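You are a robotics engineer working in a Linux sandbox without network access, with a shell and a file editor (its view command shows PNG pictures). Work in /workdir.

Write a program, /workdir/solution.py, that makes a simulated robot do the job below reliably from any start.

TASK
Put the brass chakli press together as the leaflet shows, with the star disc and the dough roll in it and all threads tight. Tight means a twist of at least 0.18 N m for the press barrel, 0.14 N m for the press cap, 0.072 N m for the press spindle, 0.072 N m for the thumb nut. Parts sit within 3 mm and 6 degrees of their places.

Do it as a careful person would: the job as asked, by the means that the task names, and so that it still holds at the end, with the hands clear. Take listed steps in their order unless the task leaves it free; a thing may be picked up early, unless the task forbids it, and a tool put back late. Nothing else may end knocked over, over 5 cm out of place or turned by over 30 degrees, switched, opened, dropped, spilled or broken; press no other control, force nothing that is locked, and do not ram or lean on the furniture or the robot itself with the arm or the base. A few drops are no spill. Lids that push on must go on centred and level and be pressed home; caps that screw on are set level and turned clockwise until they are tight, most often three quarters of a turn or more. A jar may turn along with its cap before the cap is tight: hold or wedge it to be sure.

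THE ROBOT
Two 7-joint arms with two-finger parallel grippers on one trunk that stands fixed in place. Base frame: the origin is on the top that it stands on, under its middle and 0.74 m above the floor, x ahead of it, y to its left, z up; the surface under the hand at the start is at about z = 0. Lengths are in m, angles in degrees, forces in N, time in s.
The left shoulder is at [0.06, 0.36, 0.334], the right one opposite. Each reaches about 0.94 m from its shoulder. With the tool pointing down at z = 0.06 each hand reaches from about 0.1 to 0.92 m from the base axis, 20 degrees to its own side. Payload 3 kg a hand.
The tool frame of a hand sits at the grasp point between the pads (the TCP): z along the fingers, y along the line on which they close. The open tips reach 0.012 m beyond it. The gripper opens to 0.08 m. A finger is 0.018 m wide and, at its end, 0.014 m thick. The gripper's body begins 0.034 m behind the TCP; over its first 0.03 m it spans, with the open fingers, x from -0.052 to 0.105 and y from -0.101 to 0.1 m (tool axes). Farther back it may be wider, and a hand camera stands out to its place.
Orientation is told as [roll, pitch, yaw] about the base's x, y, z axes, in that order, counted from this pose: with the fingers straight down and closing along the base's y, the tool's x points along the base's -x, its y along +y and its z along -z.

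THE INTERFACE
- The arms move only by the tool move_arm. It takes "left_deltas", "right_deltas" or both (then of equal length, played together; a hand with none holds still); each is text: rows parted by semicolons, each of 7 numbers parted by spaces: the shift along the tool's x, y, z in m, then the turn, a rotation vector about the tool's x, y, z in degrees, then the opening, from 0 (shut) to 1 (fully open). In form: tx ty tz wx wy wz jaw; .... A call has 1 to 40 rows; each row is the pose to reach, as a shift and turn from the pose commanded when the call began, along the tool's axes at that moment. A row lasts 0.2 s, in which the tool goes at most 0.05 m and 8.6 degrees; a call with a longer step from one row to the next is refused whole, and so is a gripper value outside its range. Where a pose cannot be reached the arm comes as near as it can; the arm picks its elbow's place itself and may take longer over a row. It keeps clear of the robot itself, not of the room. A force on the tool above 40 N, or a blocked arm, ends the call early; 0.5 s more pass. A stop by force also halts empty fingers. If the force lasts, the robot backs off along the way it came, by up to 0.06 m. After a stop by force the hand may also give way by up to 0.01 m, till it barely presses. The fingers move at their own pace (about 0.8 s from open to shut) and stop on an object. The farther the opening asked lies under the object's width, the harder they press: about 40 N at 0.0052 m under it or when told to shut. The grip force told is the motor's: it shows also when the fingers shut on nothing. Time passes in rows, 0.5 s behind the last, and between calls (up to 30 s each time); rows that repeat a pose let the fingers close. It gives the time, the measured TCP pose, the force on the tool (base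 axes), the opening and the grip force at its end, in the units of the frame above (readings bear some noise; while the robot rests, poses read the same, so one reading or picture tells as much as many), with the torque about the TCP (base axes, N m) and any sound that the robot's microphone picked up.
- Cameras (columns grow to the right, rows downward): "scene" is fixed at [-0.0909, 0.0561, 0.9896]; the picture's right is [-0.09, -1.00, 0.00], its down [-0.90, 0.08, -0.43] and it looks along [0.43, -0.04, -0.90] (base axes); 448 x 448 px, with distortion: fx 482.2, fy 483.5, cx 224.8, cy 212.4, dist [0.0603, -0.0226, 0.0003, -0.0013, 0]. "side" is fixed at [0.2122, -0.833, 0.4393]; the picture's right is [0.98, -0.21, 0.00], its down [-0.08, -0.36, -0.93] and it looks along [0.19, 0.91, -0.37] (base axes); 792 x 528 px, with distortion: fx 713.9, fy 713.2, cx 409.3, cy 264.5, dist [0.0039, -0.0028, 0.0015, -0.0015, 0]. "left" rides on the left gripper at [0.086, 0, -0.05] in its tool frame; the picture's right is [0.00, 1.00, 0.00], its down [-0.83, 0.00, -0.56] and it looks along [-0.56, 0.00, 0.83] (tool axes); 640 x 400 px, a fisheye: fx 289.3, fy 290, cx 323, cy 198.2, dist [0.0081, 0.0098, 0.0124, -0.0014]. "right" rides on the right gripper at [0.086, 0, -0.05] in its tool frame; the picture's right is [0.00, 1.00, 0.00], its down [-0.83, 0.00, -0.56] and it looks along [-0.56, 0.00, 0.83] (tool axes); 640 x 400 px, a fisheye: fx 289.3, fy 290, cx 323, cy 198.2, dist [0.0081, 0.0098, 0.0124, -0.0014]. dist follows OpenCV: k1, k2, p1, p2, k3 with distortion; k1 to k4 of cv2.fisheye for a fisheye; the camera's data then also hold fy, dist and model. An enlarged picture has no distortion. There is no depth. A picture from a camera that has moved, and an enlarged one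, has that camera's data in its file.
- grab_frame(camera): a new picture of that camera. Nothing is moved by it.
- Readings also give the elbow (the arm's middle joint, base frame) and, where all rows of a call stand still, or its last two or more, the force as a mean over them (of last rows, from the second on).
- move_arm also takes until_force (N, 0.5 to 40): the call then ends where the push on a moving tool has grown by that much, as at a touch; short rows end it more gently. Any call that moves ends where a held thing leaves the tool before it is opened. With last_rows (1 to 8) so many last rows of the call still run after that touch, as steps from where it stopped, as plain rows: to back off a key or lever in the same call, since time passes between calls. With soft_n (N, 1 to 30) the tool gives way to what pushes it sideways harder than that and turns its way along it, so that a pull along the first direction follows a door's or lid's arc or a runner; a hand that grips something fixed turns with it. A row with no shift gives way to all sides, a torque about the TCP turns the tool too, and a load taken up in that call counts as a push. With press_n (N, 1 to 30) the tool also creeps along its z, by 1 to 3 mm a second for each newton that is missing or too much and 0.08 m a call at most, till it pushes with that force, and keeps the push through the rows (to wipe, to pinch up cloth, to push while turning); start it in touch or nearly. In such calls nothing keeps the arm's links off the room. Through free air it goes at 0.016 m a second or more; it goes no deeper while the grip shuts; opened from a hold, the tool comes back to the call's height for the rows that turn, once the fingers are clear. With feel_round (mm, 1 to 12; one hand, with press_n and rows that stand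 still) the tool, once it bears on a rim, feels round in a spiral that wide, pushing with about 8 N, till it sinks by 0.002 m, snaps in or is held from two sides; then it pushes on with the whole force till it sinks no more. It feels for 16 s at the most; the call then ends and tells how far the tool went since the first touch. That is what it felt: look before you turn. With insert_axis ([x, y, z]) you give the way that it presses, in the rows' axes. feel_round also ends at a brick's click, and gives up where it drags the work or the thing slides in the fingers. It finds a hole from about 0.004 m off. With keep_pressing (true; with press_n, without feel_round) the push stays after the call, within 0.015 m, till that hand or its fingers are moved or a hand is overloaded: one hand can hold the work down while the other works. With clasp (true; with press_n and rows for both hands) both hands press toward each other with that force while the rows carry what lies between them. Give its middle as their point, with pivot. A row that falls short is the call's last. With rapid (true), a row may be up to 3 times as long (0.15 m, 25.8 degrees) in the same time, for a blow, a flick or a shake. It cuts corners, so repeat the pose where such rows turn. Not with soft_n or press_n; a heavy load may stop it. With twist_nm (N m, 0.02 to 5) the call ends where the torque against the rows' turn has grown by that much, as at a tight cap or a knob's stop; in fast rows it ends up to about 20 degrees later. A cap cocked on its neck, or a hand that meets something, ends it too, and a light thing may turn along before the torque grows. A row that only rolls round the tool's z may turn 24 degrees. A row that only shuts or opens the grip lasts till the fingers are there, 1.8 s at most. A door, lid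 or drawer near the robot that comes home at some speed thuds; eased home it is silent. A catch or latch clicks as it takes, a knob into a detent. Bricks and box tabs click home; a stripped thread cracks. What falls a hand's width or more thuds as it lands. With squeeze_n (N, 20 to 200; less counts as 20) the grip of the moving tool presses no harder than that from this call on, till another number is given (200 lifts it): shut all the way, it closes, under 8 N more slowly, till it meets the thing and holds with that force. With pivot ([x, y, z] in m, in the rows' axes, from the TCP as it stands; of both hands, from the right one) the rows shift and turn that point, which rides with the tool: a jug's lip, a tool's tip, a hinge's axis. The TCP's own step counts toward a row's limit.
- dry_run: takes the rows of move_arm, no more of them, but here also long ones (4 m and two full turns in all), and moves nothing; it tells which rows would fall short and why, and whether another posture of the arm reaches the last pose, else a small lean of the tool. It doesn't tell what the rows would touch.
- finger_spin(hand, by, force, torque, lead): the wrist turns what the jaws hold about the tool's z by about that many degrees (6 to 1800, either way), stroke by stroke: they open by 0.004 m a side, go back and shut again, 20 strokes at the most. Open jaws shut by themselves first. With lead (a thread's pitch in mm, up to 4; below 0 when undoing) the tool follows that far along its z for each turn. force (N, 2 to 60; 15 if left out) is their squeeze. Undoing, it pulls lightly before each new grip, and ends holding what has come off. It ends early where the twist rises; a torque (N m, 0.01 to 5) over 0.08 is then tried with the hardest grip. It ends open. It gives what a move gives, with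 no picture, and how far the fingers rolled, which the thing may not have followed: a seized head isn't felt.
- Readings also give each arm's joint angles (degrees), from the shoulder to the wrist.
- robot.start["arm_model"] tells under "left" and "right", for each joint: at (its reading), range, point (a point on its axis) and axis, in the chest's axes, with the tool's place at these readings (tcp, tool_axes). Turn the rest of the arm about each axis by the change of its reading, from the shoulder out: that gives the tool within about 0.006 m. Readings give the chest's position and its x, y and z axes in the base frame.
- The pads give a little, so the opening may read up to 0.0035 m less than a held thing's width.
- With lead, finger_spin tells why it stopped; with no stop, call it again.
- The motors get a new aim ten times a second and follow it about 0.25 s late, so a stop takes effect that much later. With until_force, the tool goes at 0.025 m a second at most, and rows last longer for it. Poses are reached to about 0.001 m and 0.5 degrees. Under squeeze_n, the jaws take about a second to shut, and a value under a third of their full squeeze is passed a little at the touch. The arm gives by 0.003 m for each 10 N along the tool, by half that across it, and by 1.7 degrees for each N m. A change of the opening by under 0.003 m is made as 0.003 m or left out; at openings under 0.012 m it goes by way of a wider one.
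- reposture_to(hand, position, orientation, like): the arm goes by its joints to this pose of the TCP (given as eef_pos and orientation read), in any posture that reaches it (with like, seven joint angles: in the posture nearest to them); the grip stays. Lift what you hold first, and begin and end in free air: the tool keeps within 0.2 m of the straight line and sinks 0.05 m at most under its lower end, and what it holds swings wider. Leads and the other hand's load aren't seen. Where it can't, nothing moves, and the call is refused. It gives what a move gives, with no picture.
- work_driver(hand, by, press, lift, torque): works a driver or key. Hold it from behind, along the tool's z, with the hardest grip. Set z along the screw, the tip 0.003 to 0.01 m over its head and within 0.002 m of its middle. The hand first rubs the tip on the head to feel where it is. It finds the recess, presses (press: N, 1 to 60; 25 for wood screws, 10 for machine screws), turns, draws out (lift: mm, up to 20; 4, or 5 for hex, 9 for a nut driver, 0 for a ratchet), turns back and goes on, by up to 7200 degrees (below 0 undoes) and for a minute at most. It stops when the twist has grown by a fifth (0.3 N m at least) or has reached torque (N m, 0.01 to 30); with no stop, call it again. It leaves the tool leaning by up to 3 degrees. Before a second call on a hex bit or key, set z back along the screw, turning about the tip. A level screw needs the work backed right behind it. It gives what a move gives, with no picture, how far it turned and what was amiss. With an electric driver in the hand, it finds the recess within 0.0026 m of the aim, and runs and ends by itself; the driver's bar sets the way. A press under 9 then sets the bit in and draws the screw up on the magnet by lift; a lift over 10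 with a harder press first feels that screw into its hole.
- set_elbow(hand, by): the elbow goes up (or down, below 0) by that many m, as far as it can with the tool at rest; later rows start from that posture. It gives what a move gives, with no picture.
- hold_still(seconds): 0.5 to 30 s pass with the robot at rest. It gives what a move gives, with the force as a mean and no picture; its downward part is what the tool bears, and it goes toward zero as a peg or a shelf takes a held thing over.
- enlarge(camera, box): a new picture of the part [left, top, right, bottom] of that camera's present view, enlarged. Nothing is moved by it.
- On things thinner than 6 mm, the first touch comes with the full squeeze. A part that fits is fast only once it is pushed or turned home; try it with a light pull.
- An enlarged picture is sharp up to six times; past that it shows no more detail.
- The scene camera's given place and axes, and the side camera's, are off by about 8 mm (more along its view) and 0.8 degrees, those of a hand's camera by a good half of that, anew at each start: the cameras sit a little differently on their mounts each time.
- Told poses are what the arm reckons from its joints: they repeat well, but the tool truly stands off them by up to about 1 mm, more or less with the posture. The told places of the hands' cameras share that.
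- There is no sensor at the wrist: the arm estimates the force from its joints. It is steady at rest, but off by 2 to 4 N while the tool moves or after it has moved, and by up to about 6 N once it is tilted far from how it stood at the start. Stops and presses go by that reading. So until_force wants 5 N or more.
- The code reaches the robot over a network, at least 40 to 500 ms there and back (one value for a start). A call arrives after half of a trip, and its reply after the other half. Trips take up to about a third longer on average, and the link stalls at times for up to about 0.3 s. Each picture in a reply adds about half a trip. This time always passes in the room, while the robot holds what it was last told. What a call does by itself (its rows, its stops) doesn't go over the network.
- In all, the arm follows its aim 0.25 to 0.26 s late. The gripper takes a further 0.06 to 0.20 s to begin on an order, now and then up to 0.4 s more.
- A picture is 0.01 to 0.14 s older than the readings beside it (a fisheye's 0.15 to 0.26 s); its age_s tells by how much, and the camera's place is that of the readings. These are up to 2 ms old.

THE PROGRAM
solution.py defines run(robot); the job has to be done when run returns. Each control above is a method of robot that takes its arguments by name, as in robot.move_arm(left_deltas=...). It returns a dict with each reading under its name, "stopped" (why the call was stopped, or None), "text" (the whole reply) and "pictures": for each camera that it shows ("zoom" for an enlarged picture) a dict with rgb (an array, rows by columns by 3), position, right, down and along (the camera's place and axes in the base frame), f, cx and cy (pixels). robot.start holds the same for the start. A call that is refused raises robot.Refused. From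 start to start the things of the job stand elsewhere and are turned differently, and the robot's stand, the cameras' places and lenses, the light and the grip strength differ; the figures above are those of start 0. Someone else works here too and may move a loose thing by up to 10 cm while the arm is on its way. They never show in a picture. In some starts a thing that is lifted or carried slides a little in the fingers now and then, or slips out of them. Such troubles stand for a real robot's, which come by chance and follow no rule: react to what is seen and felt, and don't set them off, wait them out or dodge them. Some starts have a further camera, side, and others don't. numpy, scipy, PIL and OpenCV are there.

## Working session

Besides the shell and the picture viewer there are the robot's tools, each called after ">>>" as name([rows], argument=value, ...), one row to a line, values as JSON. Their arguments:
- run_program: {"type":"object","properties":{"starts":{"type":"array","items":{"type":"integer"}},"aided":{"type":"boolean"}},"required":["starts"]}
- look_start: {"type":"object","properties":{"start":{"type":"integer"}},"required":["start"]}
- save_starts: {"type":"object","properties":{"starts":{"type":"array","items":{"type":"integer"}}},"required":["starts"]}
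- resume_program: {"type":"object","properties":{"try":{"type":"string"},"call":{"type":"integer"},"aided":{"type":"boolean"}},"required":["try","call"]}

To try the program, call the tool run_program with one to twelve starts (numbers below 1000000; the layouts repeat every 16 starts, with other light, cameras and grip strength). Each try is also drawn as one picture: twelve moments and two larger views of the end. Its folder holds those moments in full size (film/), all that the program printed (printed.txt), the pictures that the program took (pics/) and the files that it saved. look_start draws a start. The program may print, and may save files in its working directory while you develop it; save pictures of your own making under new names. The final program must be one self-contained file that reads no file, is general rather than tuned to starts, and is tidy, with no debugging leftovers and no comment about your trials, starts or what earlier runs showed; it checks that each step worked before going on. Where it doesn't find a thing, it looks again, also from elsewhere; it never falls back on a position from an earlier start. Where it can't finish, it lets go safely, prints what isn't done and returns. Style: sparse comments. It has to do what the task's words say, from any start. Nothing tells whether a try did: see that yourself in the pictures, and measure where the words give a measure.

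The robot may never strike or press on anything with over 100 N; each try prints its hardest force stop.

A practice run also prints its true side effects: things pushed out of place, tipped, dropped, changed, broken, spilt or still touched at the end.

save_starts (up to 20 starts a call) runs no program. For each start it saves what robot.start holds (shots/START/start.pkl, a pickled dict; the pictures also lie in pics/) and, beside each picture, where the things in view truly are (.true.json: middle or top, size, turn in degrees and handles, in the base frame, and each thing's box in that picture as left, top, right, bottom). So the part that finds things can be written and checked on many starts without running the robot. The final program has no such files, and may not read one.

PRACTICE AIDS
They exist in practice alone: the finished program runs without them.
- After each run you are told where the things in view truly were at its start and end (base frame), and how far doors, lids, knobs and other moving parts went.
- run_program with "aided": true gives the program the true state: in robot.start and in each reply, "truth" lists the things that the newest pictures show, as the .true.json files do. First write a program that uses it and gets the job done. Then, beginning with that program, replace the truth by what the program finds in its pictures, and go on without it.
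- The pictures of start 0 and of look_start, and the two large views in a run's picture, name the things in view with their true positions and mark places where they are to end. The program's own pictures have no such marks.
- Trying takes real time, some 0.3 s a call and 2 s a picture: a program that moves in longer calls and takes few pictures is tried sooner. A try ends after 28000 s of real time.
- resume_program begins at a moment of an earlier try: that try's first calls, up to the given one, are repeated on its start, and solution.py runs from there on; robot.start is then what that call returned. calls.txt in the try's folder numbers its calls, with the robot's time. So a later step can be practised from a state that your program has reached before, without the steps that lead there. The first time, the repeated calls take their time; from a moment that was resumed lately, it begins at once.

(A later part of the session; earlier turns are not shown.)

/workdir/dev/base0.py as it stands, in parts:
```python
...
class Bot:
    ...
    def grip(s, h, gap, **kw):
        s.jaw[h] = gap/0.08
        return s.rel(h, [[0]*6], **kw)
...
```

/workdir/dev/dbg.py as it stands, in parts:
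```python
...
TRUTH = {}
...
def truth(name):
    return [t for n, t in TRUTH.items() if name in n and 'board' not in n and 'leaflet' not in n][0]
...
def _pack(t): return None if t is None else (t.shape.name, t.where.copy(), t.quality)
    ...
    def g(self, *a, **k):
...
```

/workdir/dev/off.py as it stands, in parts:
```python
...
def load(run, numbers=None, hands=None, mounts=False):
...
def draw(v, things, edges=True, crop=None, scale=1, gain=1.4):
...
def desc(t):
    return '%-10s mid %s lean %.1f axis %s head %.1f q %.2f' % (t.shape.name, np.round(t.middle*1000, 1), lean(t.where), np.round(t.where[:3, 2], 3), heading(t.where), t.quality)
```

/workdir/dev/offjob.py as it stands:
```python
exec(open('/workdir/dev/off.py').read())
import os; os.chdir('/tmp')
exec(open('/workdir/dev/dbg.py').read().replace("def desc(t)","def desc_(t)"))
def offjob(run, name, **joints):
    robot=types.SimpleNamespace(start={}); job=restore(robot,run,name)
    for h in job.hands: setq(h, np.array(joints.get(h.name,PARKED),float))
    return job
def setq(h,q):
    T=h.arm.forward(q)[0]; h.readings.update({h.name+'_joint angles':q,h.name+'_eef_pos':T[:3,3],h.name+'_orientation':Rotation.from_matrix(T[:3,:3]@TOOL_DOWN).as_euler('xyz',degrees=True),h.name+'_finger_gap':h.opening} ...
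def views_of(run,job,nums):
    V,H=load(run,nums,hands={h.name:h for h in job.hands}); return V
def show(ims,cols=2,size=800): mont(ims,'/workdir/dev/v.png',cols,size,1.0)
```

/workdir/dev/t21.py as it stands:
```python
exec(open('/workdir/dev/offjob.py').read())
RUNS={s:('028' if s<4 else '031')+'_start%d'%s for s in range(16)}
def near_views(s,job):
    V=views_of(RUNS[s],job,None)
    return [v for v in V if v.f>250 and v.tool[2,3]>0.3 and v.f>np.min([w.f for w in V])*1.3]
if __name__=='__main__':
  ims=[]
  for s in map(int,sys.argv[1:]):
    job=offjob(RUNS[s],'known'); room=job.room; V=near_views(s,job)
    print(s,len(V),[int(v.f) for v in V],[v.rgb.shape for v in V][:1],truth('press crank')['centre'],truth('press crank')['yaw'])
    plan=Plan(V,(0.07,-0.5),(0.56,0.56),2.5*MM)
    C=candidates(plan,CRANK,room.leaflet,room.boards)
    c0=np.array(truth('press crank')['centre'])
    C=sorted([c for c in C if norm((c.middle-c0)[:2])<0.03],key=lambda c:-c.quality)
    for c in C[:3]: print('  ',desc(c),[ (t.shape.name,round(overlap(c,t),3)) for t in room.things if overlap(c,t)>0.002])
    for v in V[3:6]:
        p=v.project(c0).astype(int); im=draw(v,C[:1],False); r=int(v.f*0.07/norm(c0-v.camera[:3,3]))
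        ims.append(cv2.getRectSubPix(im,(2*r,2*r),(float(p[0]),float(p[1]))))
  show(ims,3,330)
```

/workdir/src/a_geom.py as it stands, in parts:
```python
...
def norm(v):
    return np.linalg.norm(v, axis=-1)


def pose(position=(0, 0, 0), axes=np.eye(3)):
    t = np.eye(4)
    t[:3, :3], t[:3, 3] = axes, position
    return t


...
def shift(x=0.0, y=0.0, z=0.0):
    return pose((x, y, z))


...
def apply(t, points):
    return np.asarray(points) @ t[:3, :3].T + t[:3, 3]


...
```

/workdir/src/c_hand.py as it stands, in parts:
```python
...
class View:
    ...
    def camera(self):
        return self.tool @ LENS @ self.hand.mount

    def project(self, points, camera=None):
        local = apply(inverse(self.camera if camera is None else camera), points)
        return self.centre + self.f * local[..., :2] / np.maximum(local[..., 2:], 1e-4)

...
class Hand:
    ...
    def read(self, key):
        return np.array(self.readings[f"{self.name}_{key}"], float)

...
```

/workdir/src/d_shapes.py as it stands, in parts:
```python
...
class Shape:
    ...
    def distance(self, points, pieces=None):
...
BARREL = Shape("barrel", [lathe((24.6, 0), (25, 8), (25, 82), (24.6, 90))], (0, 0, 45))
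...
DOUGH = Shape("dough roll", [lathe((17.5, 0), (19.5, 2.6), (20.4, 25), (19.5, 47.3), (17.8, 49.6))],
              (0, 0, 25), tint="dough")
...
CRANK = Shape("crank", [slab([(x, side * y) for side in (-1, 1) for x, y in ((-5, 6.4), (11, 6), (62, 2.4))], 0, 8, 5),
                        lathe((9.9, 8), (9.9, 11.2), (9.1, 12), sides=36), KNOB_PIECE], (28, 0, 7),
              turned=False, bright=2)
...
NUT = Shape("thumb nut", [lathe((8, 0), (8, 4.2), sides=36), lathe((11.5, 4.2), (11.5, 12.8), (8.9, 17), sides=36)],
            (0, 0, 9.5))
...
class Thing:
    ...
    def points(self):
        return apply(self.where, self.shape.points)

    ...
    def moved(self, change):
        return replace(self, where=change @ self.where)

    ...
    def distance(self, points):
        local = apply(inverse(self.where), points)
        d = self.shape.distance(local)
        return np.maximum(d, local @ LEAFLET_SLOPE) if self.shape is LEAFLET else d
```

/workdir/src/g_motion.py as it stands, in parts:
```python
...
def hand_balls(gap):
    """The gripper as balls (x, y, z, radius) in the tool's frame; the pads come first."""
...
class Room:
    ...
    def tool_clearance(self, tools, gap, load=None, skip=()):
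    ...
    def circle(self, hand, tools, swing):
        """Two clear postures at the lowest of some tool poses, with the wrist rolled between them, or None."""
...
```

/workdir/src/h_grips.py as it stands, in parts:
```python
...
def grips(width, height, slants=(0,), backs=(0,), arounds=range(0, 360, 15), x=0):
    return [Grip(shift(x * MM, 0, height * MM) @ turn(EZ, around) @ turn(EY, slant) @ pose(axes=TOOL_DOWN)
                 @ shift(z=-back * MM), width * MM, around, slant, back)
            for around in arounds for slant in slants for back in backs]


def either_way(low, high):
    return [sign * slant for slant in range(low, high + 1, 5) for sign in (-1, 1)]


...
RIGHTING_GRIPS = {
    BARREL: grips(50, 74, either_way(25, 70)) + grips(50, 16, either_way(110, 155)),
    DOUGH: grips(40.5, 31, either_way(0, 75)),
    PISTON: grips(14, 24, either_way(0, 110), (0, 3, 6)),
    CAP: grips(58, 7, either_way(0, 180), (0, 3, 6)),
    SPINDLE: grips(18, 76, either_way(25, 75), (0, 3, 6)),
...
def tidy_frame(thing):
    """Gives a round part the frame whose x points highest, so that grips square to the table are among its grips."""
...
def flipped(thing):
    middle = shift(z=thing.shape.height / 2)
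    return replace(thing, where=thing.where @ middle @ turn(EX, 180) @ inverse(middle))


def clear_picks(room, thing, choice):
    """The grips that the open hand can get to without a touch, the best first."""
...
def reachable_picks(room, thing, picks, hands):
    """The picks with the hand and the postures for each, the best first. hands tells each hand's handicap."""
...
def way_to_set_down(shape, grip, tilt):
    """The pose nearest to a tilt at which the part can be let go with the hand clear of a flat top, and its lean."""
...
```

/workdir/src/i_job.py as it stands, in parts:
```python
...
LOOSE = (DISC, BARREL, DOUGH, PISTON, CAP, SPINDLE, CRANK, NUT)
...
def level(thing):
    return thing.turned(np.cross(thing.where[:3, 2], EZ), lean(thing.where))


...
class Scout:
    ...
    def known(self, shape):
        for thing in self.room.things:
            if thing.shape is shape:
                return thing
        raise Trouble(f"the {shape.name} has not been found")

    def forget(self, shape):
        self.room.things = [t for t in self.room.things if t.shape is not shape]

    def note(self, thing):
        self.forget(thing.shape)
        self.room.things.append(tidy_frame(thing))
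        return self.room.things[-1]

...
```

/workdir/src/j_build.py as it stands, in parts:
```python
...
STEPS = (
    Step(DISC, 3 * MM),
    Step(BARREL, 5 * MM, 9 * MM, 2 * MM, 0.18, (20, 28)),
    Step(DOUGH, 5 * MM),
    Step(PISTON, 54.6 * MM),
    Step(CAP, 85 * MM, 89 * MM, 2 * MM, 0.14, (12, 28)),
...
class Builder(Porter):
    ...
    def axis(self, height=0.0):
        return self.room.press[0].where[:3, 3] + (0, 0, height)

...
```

```bash
cd /workdir && cat > dev/fixnut.py <<'EOF'
exec(open('/workdir/dev/t21.py').read().split("if __name__")[0])
for s in range(16):
    job=offjob(RUNS[s],'known'); room=job.room; t=truth('nut')
    if t['tilt']==0: job.note(Thing(NUT,shift(*t['centre'][:2],t['foot_top_z'][0]),0.9))
    t=truth('press crank'); c=job.known(CRANK)
    if t['tilt']==0: c=level(c); job.note(c.moved(shift(z=t['foot_top_z'][0]-c.points[:,2].min())))
    d=pickle.load(open('/workdir/runs/%s/state_known.pkl'%RUNS[s],'rb')); d['lists']['things']=[_pack(t) for t in room.things]
    pickle.dump(d,open('/workdir/runs/%s/state_known.pkl'%RUNS[s],'wb'))
EOF
python3 dev/fixnut.py; cat > dev/why.py <<'EOF'
exec(open('/workdir/dev/t21.py').read().split("if __name__")[0])
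def stage(s,shape):
    job=offjob(RUNS[s],'known'); room=job.room
    for st in STEPS:
        if st.shape is shape: break
        job.forget(st.shape); room.press.append(Thing(st.shape,pose(job.axis(st.seat))))
    return job
def topview(job,tools=(),gap=0.06,size=700):
    room=job.room; im=np.full((size,size,3),60,np.uint8); k=size/1.0
    px=lambda P:np.int32(np.column_stack([(0.5-P[:,1])*k,(0.8-P[:,0])*k]))
    for t in [room.leaflet,*room.boards,*room.stands,*room.things,*room.press]:
        for p in t.shape.pieces: 
            h=cv2.convexHull(px(apply(t.where,p))); c=(200,200,200) if t.shape.tint=='white' else (0,190,230)
            cv2.fillConvexPoly(im,h,c); cv2.polylines(im,[h],True,(0,0,0))
    for b in room.solid: cv2.circle(im,tuple(px(b[None])[0].tolist()),int(b[3]*k),(120,120,120))
    for T in tools:
        for b in hand_balls(gap): cv2.circle(im,tuple(px(apply(T,b[None,:3]))[0].tolist()),int(b[3]*k),(0,0,255))
    return im
if __name__=='__main__':
  ims=[]
  for a in sys.argv[1:]:
    s,name=a.split(':'); shape=[x for x in LOOSE if x.name.startswith(name)][0]; job=stage(int(s),shape); room=job.room; t=job.known(shape)
    for v in [t]+[tidy_frame(flipped(t))]*(shape in (BARREL,DOUGH)):
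        picks=clear_picks(room,v,RIGHTING_GRIPS[shape]); ok=[p for p in picks if np.isfinite(way_to_set_down(shape,p.grip,0)[1])]
        r=reachable_picks(room,v,ok[:100],{h:0 for h in job.hands})
        print(a,desc(v),'clear',len(picks),'settable',len(ok),'reach',len(r),sorted({(p.grip.slant) for p in picks}))
    ims.append(topview(job))
  show(ims,3,450)
EOF
python3 dev/why.py 2:barrel 7:barrel 11:barrel 1:barrel 11:dough 11:cap 9:crank 3:thumb 4:thumb 5:thumb 9:thumb
```

```text
2:barrel barrel     mid [ 450.2 -103.9   25.1] lean 89.6 axis [ 0.011 -1.     0.007] head 90.6 q 0.90 clear 0 settable 0 reach 0 []
2:barrel barrel     mid [ 450.2 -103.9   25.1] lean 90.4 axis [-0.011  1.    -0.007] head 90.6 q 0.90 clear 0 settable 0 reach 0 []
7:barrel barrel     mid [ 411.1 -296.6   31.6] lean 90.1 axis [ 0.129  0.992 -0.003] head 82.6 q 0.91 clear 78 settable 0 reach 0 [-125, -120, -115, -110, 110, 115, 120, 125, 130, 135, 140, 145, 150]
7:barrel barrel     mid [ 411.1 -296.6   31.6] lean 89.9 axis [-0.129 -0.992  0.003] head 82.6 q 0.91 clear 78 settable 66 reach 32 [-70, -65, -60, -55, -50, -45, -40, -35, -30, 55, 60, 65, 70]
11:barrel barrel     mid [ 404.  -268.2   24.7] lean 89.5 axis [-0.021 -1.     0.009] head 88.8 q 0.77 clear 13 settable 13 reach 1 [-50, -45, -40, -35, -30]
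11:barrel barrel     mid [ 404.  -268.2   24.7] lean 90.5 axis [ 0.021  1.    -0.009] head 88.8 q 0.77 clear 13 settable 0 reach 0 [130, 135, 140, 145, 150]
1:barrel barrel     mid [ 337.6 -219.2   29. ] lean 95.8 axis [ 0.769 -0.631 -0.101] head -39.4 q 0.90 clear 47 settable 35 reach 40 [-70, -65, -60, -55, -50, -45, -40, -35, 65, 70, 140, 145, 150]
1:barrel barrel     mid [ 337.6 -219.2   29. ] lean 84.2 axis [-0.769  0.631  0.101] head -39.4 q 0.90 clear 47 settable 4 reach 8 [-115, -110, -40, -35, -30, 110, 115, 120, 125, 130, 135, 140, 145]
11:dough dough roll mid [236.  372.7  19. ] lean 90.7 axis [-0.075  0.997 -0.012] head 94.3 q 0.97 clear 0 settable 0 reach 0 []
11:dough dough roll mid [236.  372.3  19. ] lean 89.3 axis [ 0.075 -0.997  0.012] head 94.3 q 0.97 clear 0 settable 0 reach 0 []
11:cap cap        mid [ 154.  -233.7   18.9] lean 0.3 axis [ 0.004 -0.003  1.   ] head 0.0 q 0.89 clear 0 settable 0 reach 0 []
9:crank crank      mid [ 307.3 -321.8    8.2] lean 87.7 axis [ 0.116 -0.992  0.04 ] head -173.2 q 0.69 clear 0 settable 0 reach 0 []
3:thumb thumb nut  mid [ 240.2 -314.2   11.9] lean 89.4 axis [-0.07  -0.997  0.011] head 86.0 q 0.84 clear 6 settable 0 reach 0 [125, 130, 135]
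4:thumb thumb nut  mid [395.7 -48.1   9.3] lean 101.1 axis [ 0.079 -0.978 -0.193] head -85.4 q 0.70 clear 0 settable 0 reach 0 []
5:thumb thumb nut  mid [ 431.5 -132.2   11.3] lean 89.6 axis [ 1.    -0.028  0.007] head 178.4 q 0.84 clear 48 settable 0 reach 0 [-110, -105, -100, -95, -90, -85, -80, -75, -70, -65, 100, 105, 110, 115, 120, 125, 130, 135]
9:thumb thumb nut  mid [ 437.3 -168.8   10.3] lean 89.4 axis [0.993 0.116 0.011] head -173.3 q 0.90 clear 28 settable 0 reach 0 [-110, -105, -100, -95, -90, -85, -80, -75, -70, 105, 110, 115, 120]
```

View /workdir/dev/v.png

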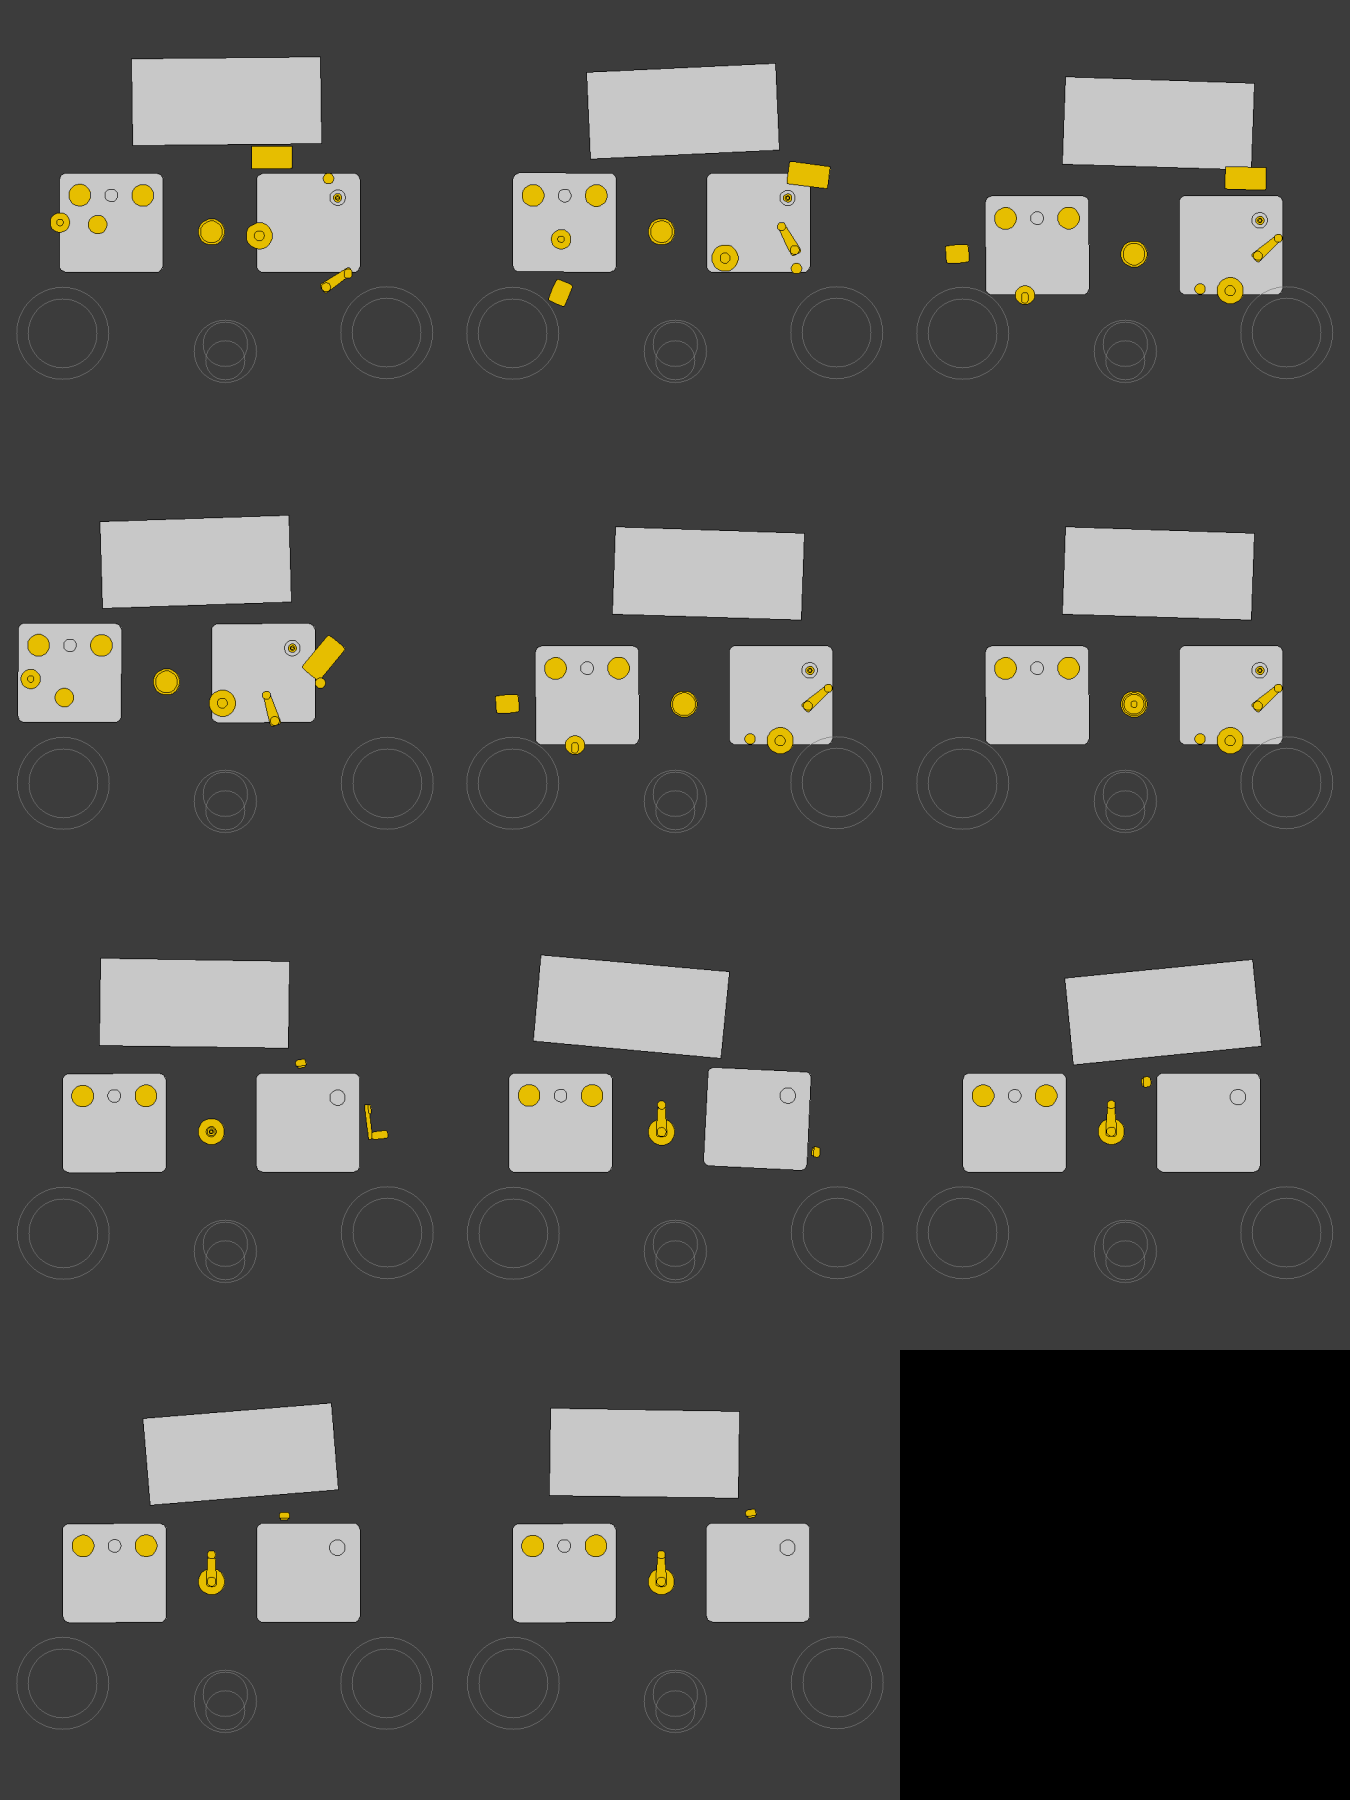

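```bash
cd /workdir && cat > dev/t24.py <<'EOF'
exec(open('/workdir/dev/why.py').read().split("if __name__=='__main__':\n  ims=[]\n  for a")[0])
job=stage(2,BARREL); room=job.room; t=job.known(BARREL); print(desc(room.leaflet),room.leaflet.where[:3,3],truth('barrel'), TRUTH['chakli press leaflet'])
G=[g for h in (10,25,45,65,80) for g in grips(50,h,either_way(50,130),(0,3,5,7,9),range(0,360,5))]
G=[g for g in G if (t.where@g.where)[2,2]<-0.5]
T=np.array([t.where@g.where for g in G])
for op in (0.056,0.06):
    d=room.tool_clearance(T,op,skip=[BARREL])
    for i in np.argsort(-d)[:6]:
        b=hand_balls(op); P=apply(T[i],b[:,:3])
        print(op,round(d[i]*1000,1),G[i].around,G[i].slant,G[i].back,np.round(T[i][:3,3]*1000),np.round(T[i][:3,2],2),'leaflet %.1f'%(1000*(room.leaflet.distance(P)-b[:,3]).min()),'floor %.1f'%(1000*(P[:,2]-b[:,3]).min()))
EOF
python3 dev/t24.py; ls runs/028_start2/film | head -3
```

```text
leaflet    mid [574.3  -3.7   0.1] lean 0.0 axis [ 0. -0.  1.] head 0.5 q 0.52 [ 0.4783 -0.0046  0.0001] {'name': 'press barrel', 'centre': [0.45, -0.104, 0.025], 'size': [0.05, 0.05, 0.09], 'yaw': 1.0, 'tilt': 90, 'foot_top_z': [-0.002, 0.052]} {'name': 'chakli press leaflet', 'centre': [0.574, -0.004, 0.133], 'size': [0.42, 0.193, 0.265], 'yaw': -90.0, 'tilt': 0, 'foot_top_z': [0.0, 0.265]}
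0.056 4.9 15 90 9 [ 448. -139.   34.] [ 0.26 -0.   -0.97] leaflet 10.3 floor 12.2
0.056 4.9 195 -90 9 [ 448. -139.   34.] [ 0.26 -0.   -0.97] leaflet 10.3 floor 12.2
0.056 4.8 15 90 9 [ 448. -124.   34.] [ 0.26 -0.   -0.97] leaflet 10.2 floor 12.1
0.056 4.8 195 -90 9 [ 448. -124.   34.] [ 0.26 -0.   -0.97] leaflet 10.2 floor 12.1
0.056 4.7 15 90 9 [ 448. -104.   34.] [ 0.26 -0.   -0.97] leaflet 10.2 floor 12.0
0.056 4.7 195 -90 9 [ 448. -104.   34.] [ 0.26 -0.   -0.97] leaflet 10.2 floor 12.0
0.06 4.4 15 90 9 [ 448. -139.   34.] [ 0.26 -0.   -0.97] leaflet 9.0 floor 11.7
0.06 4.4 195 -90 9 [ 448. -139.   34.] [ 0.26 -0.   -0.97] leaflet 9.0 floor 11.7
0.06 4.3 15 90 9 [ 448. -124.   34.] [ 0.26 -0.   -0.97] leaflet 8.9 floor 11.6
0.06 4.3 195 -90 9 [ 448. -124.   34.] [ 0.26 -0.   -0.97] leaflet 8.9 floor 11.6
0.06 4.2 15 90 9 [ 448. -104.   34.] [ 0.26 -0.   -0.97] leaflet 8.9 floor 11.5
0.06 4.2 195 -90 9 [ 448. -104.   34.] [ 0.26 -0.   -0.97] leaflet 8.9 floor 11.5
00_0s.png
01_7s.png
02_18s.png
```

```bash
cd /workdir && cat > dev/t25.py <<'EOF'
exec(open('/workdir/dev/t21.py').read().split("if __name__")[0])
ims=[]
for s in (2,11):
    job=offjob(RUNS[s],'known'); room=job.room; V=near_views(s,job); t=job.known(BARREL); c0=t.middle
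    for v in V[3:6]:
        p=v.project(c0).astype(int); im=draw(v,[t,room.leaflet],False); r=int(v.f*0.1/norm(c0-v.camera[:3,3]))
        ims.append(cv2.getRectSubPix(im,(2*r,2*r),(float(p[0]),float(p[1]))))
show(ims,3,400)
EOF
python3 dev/t25.py
```

```text
(no output)
```

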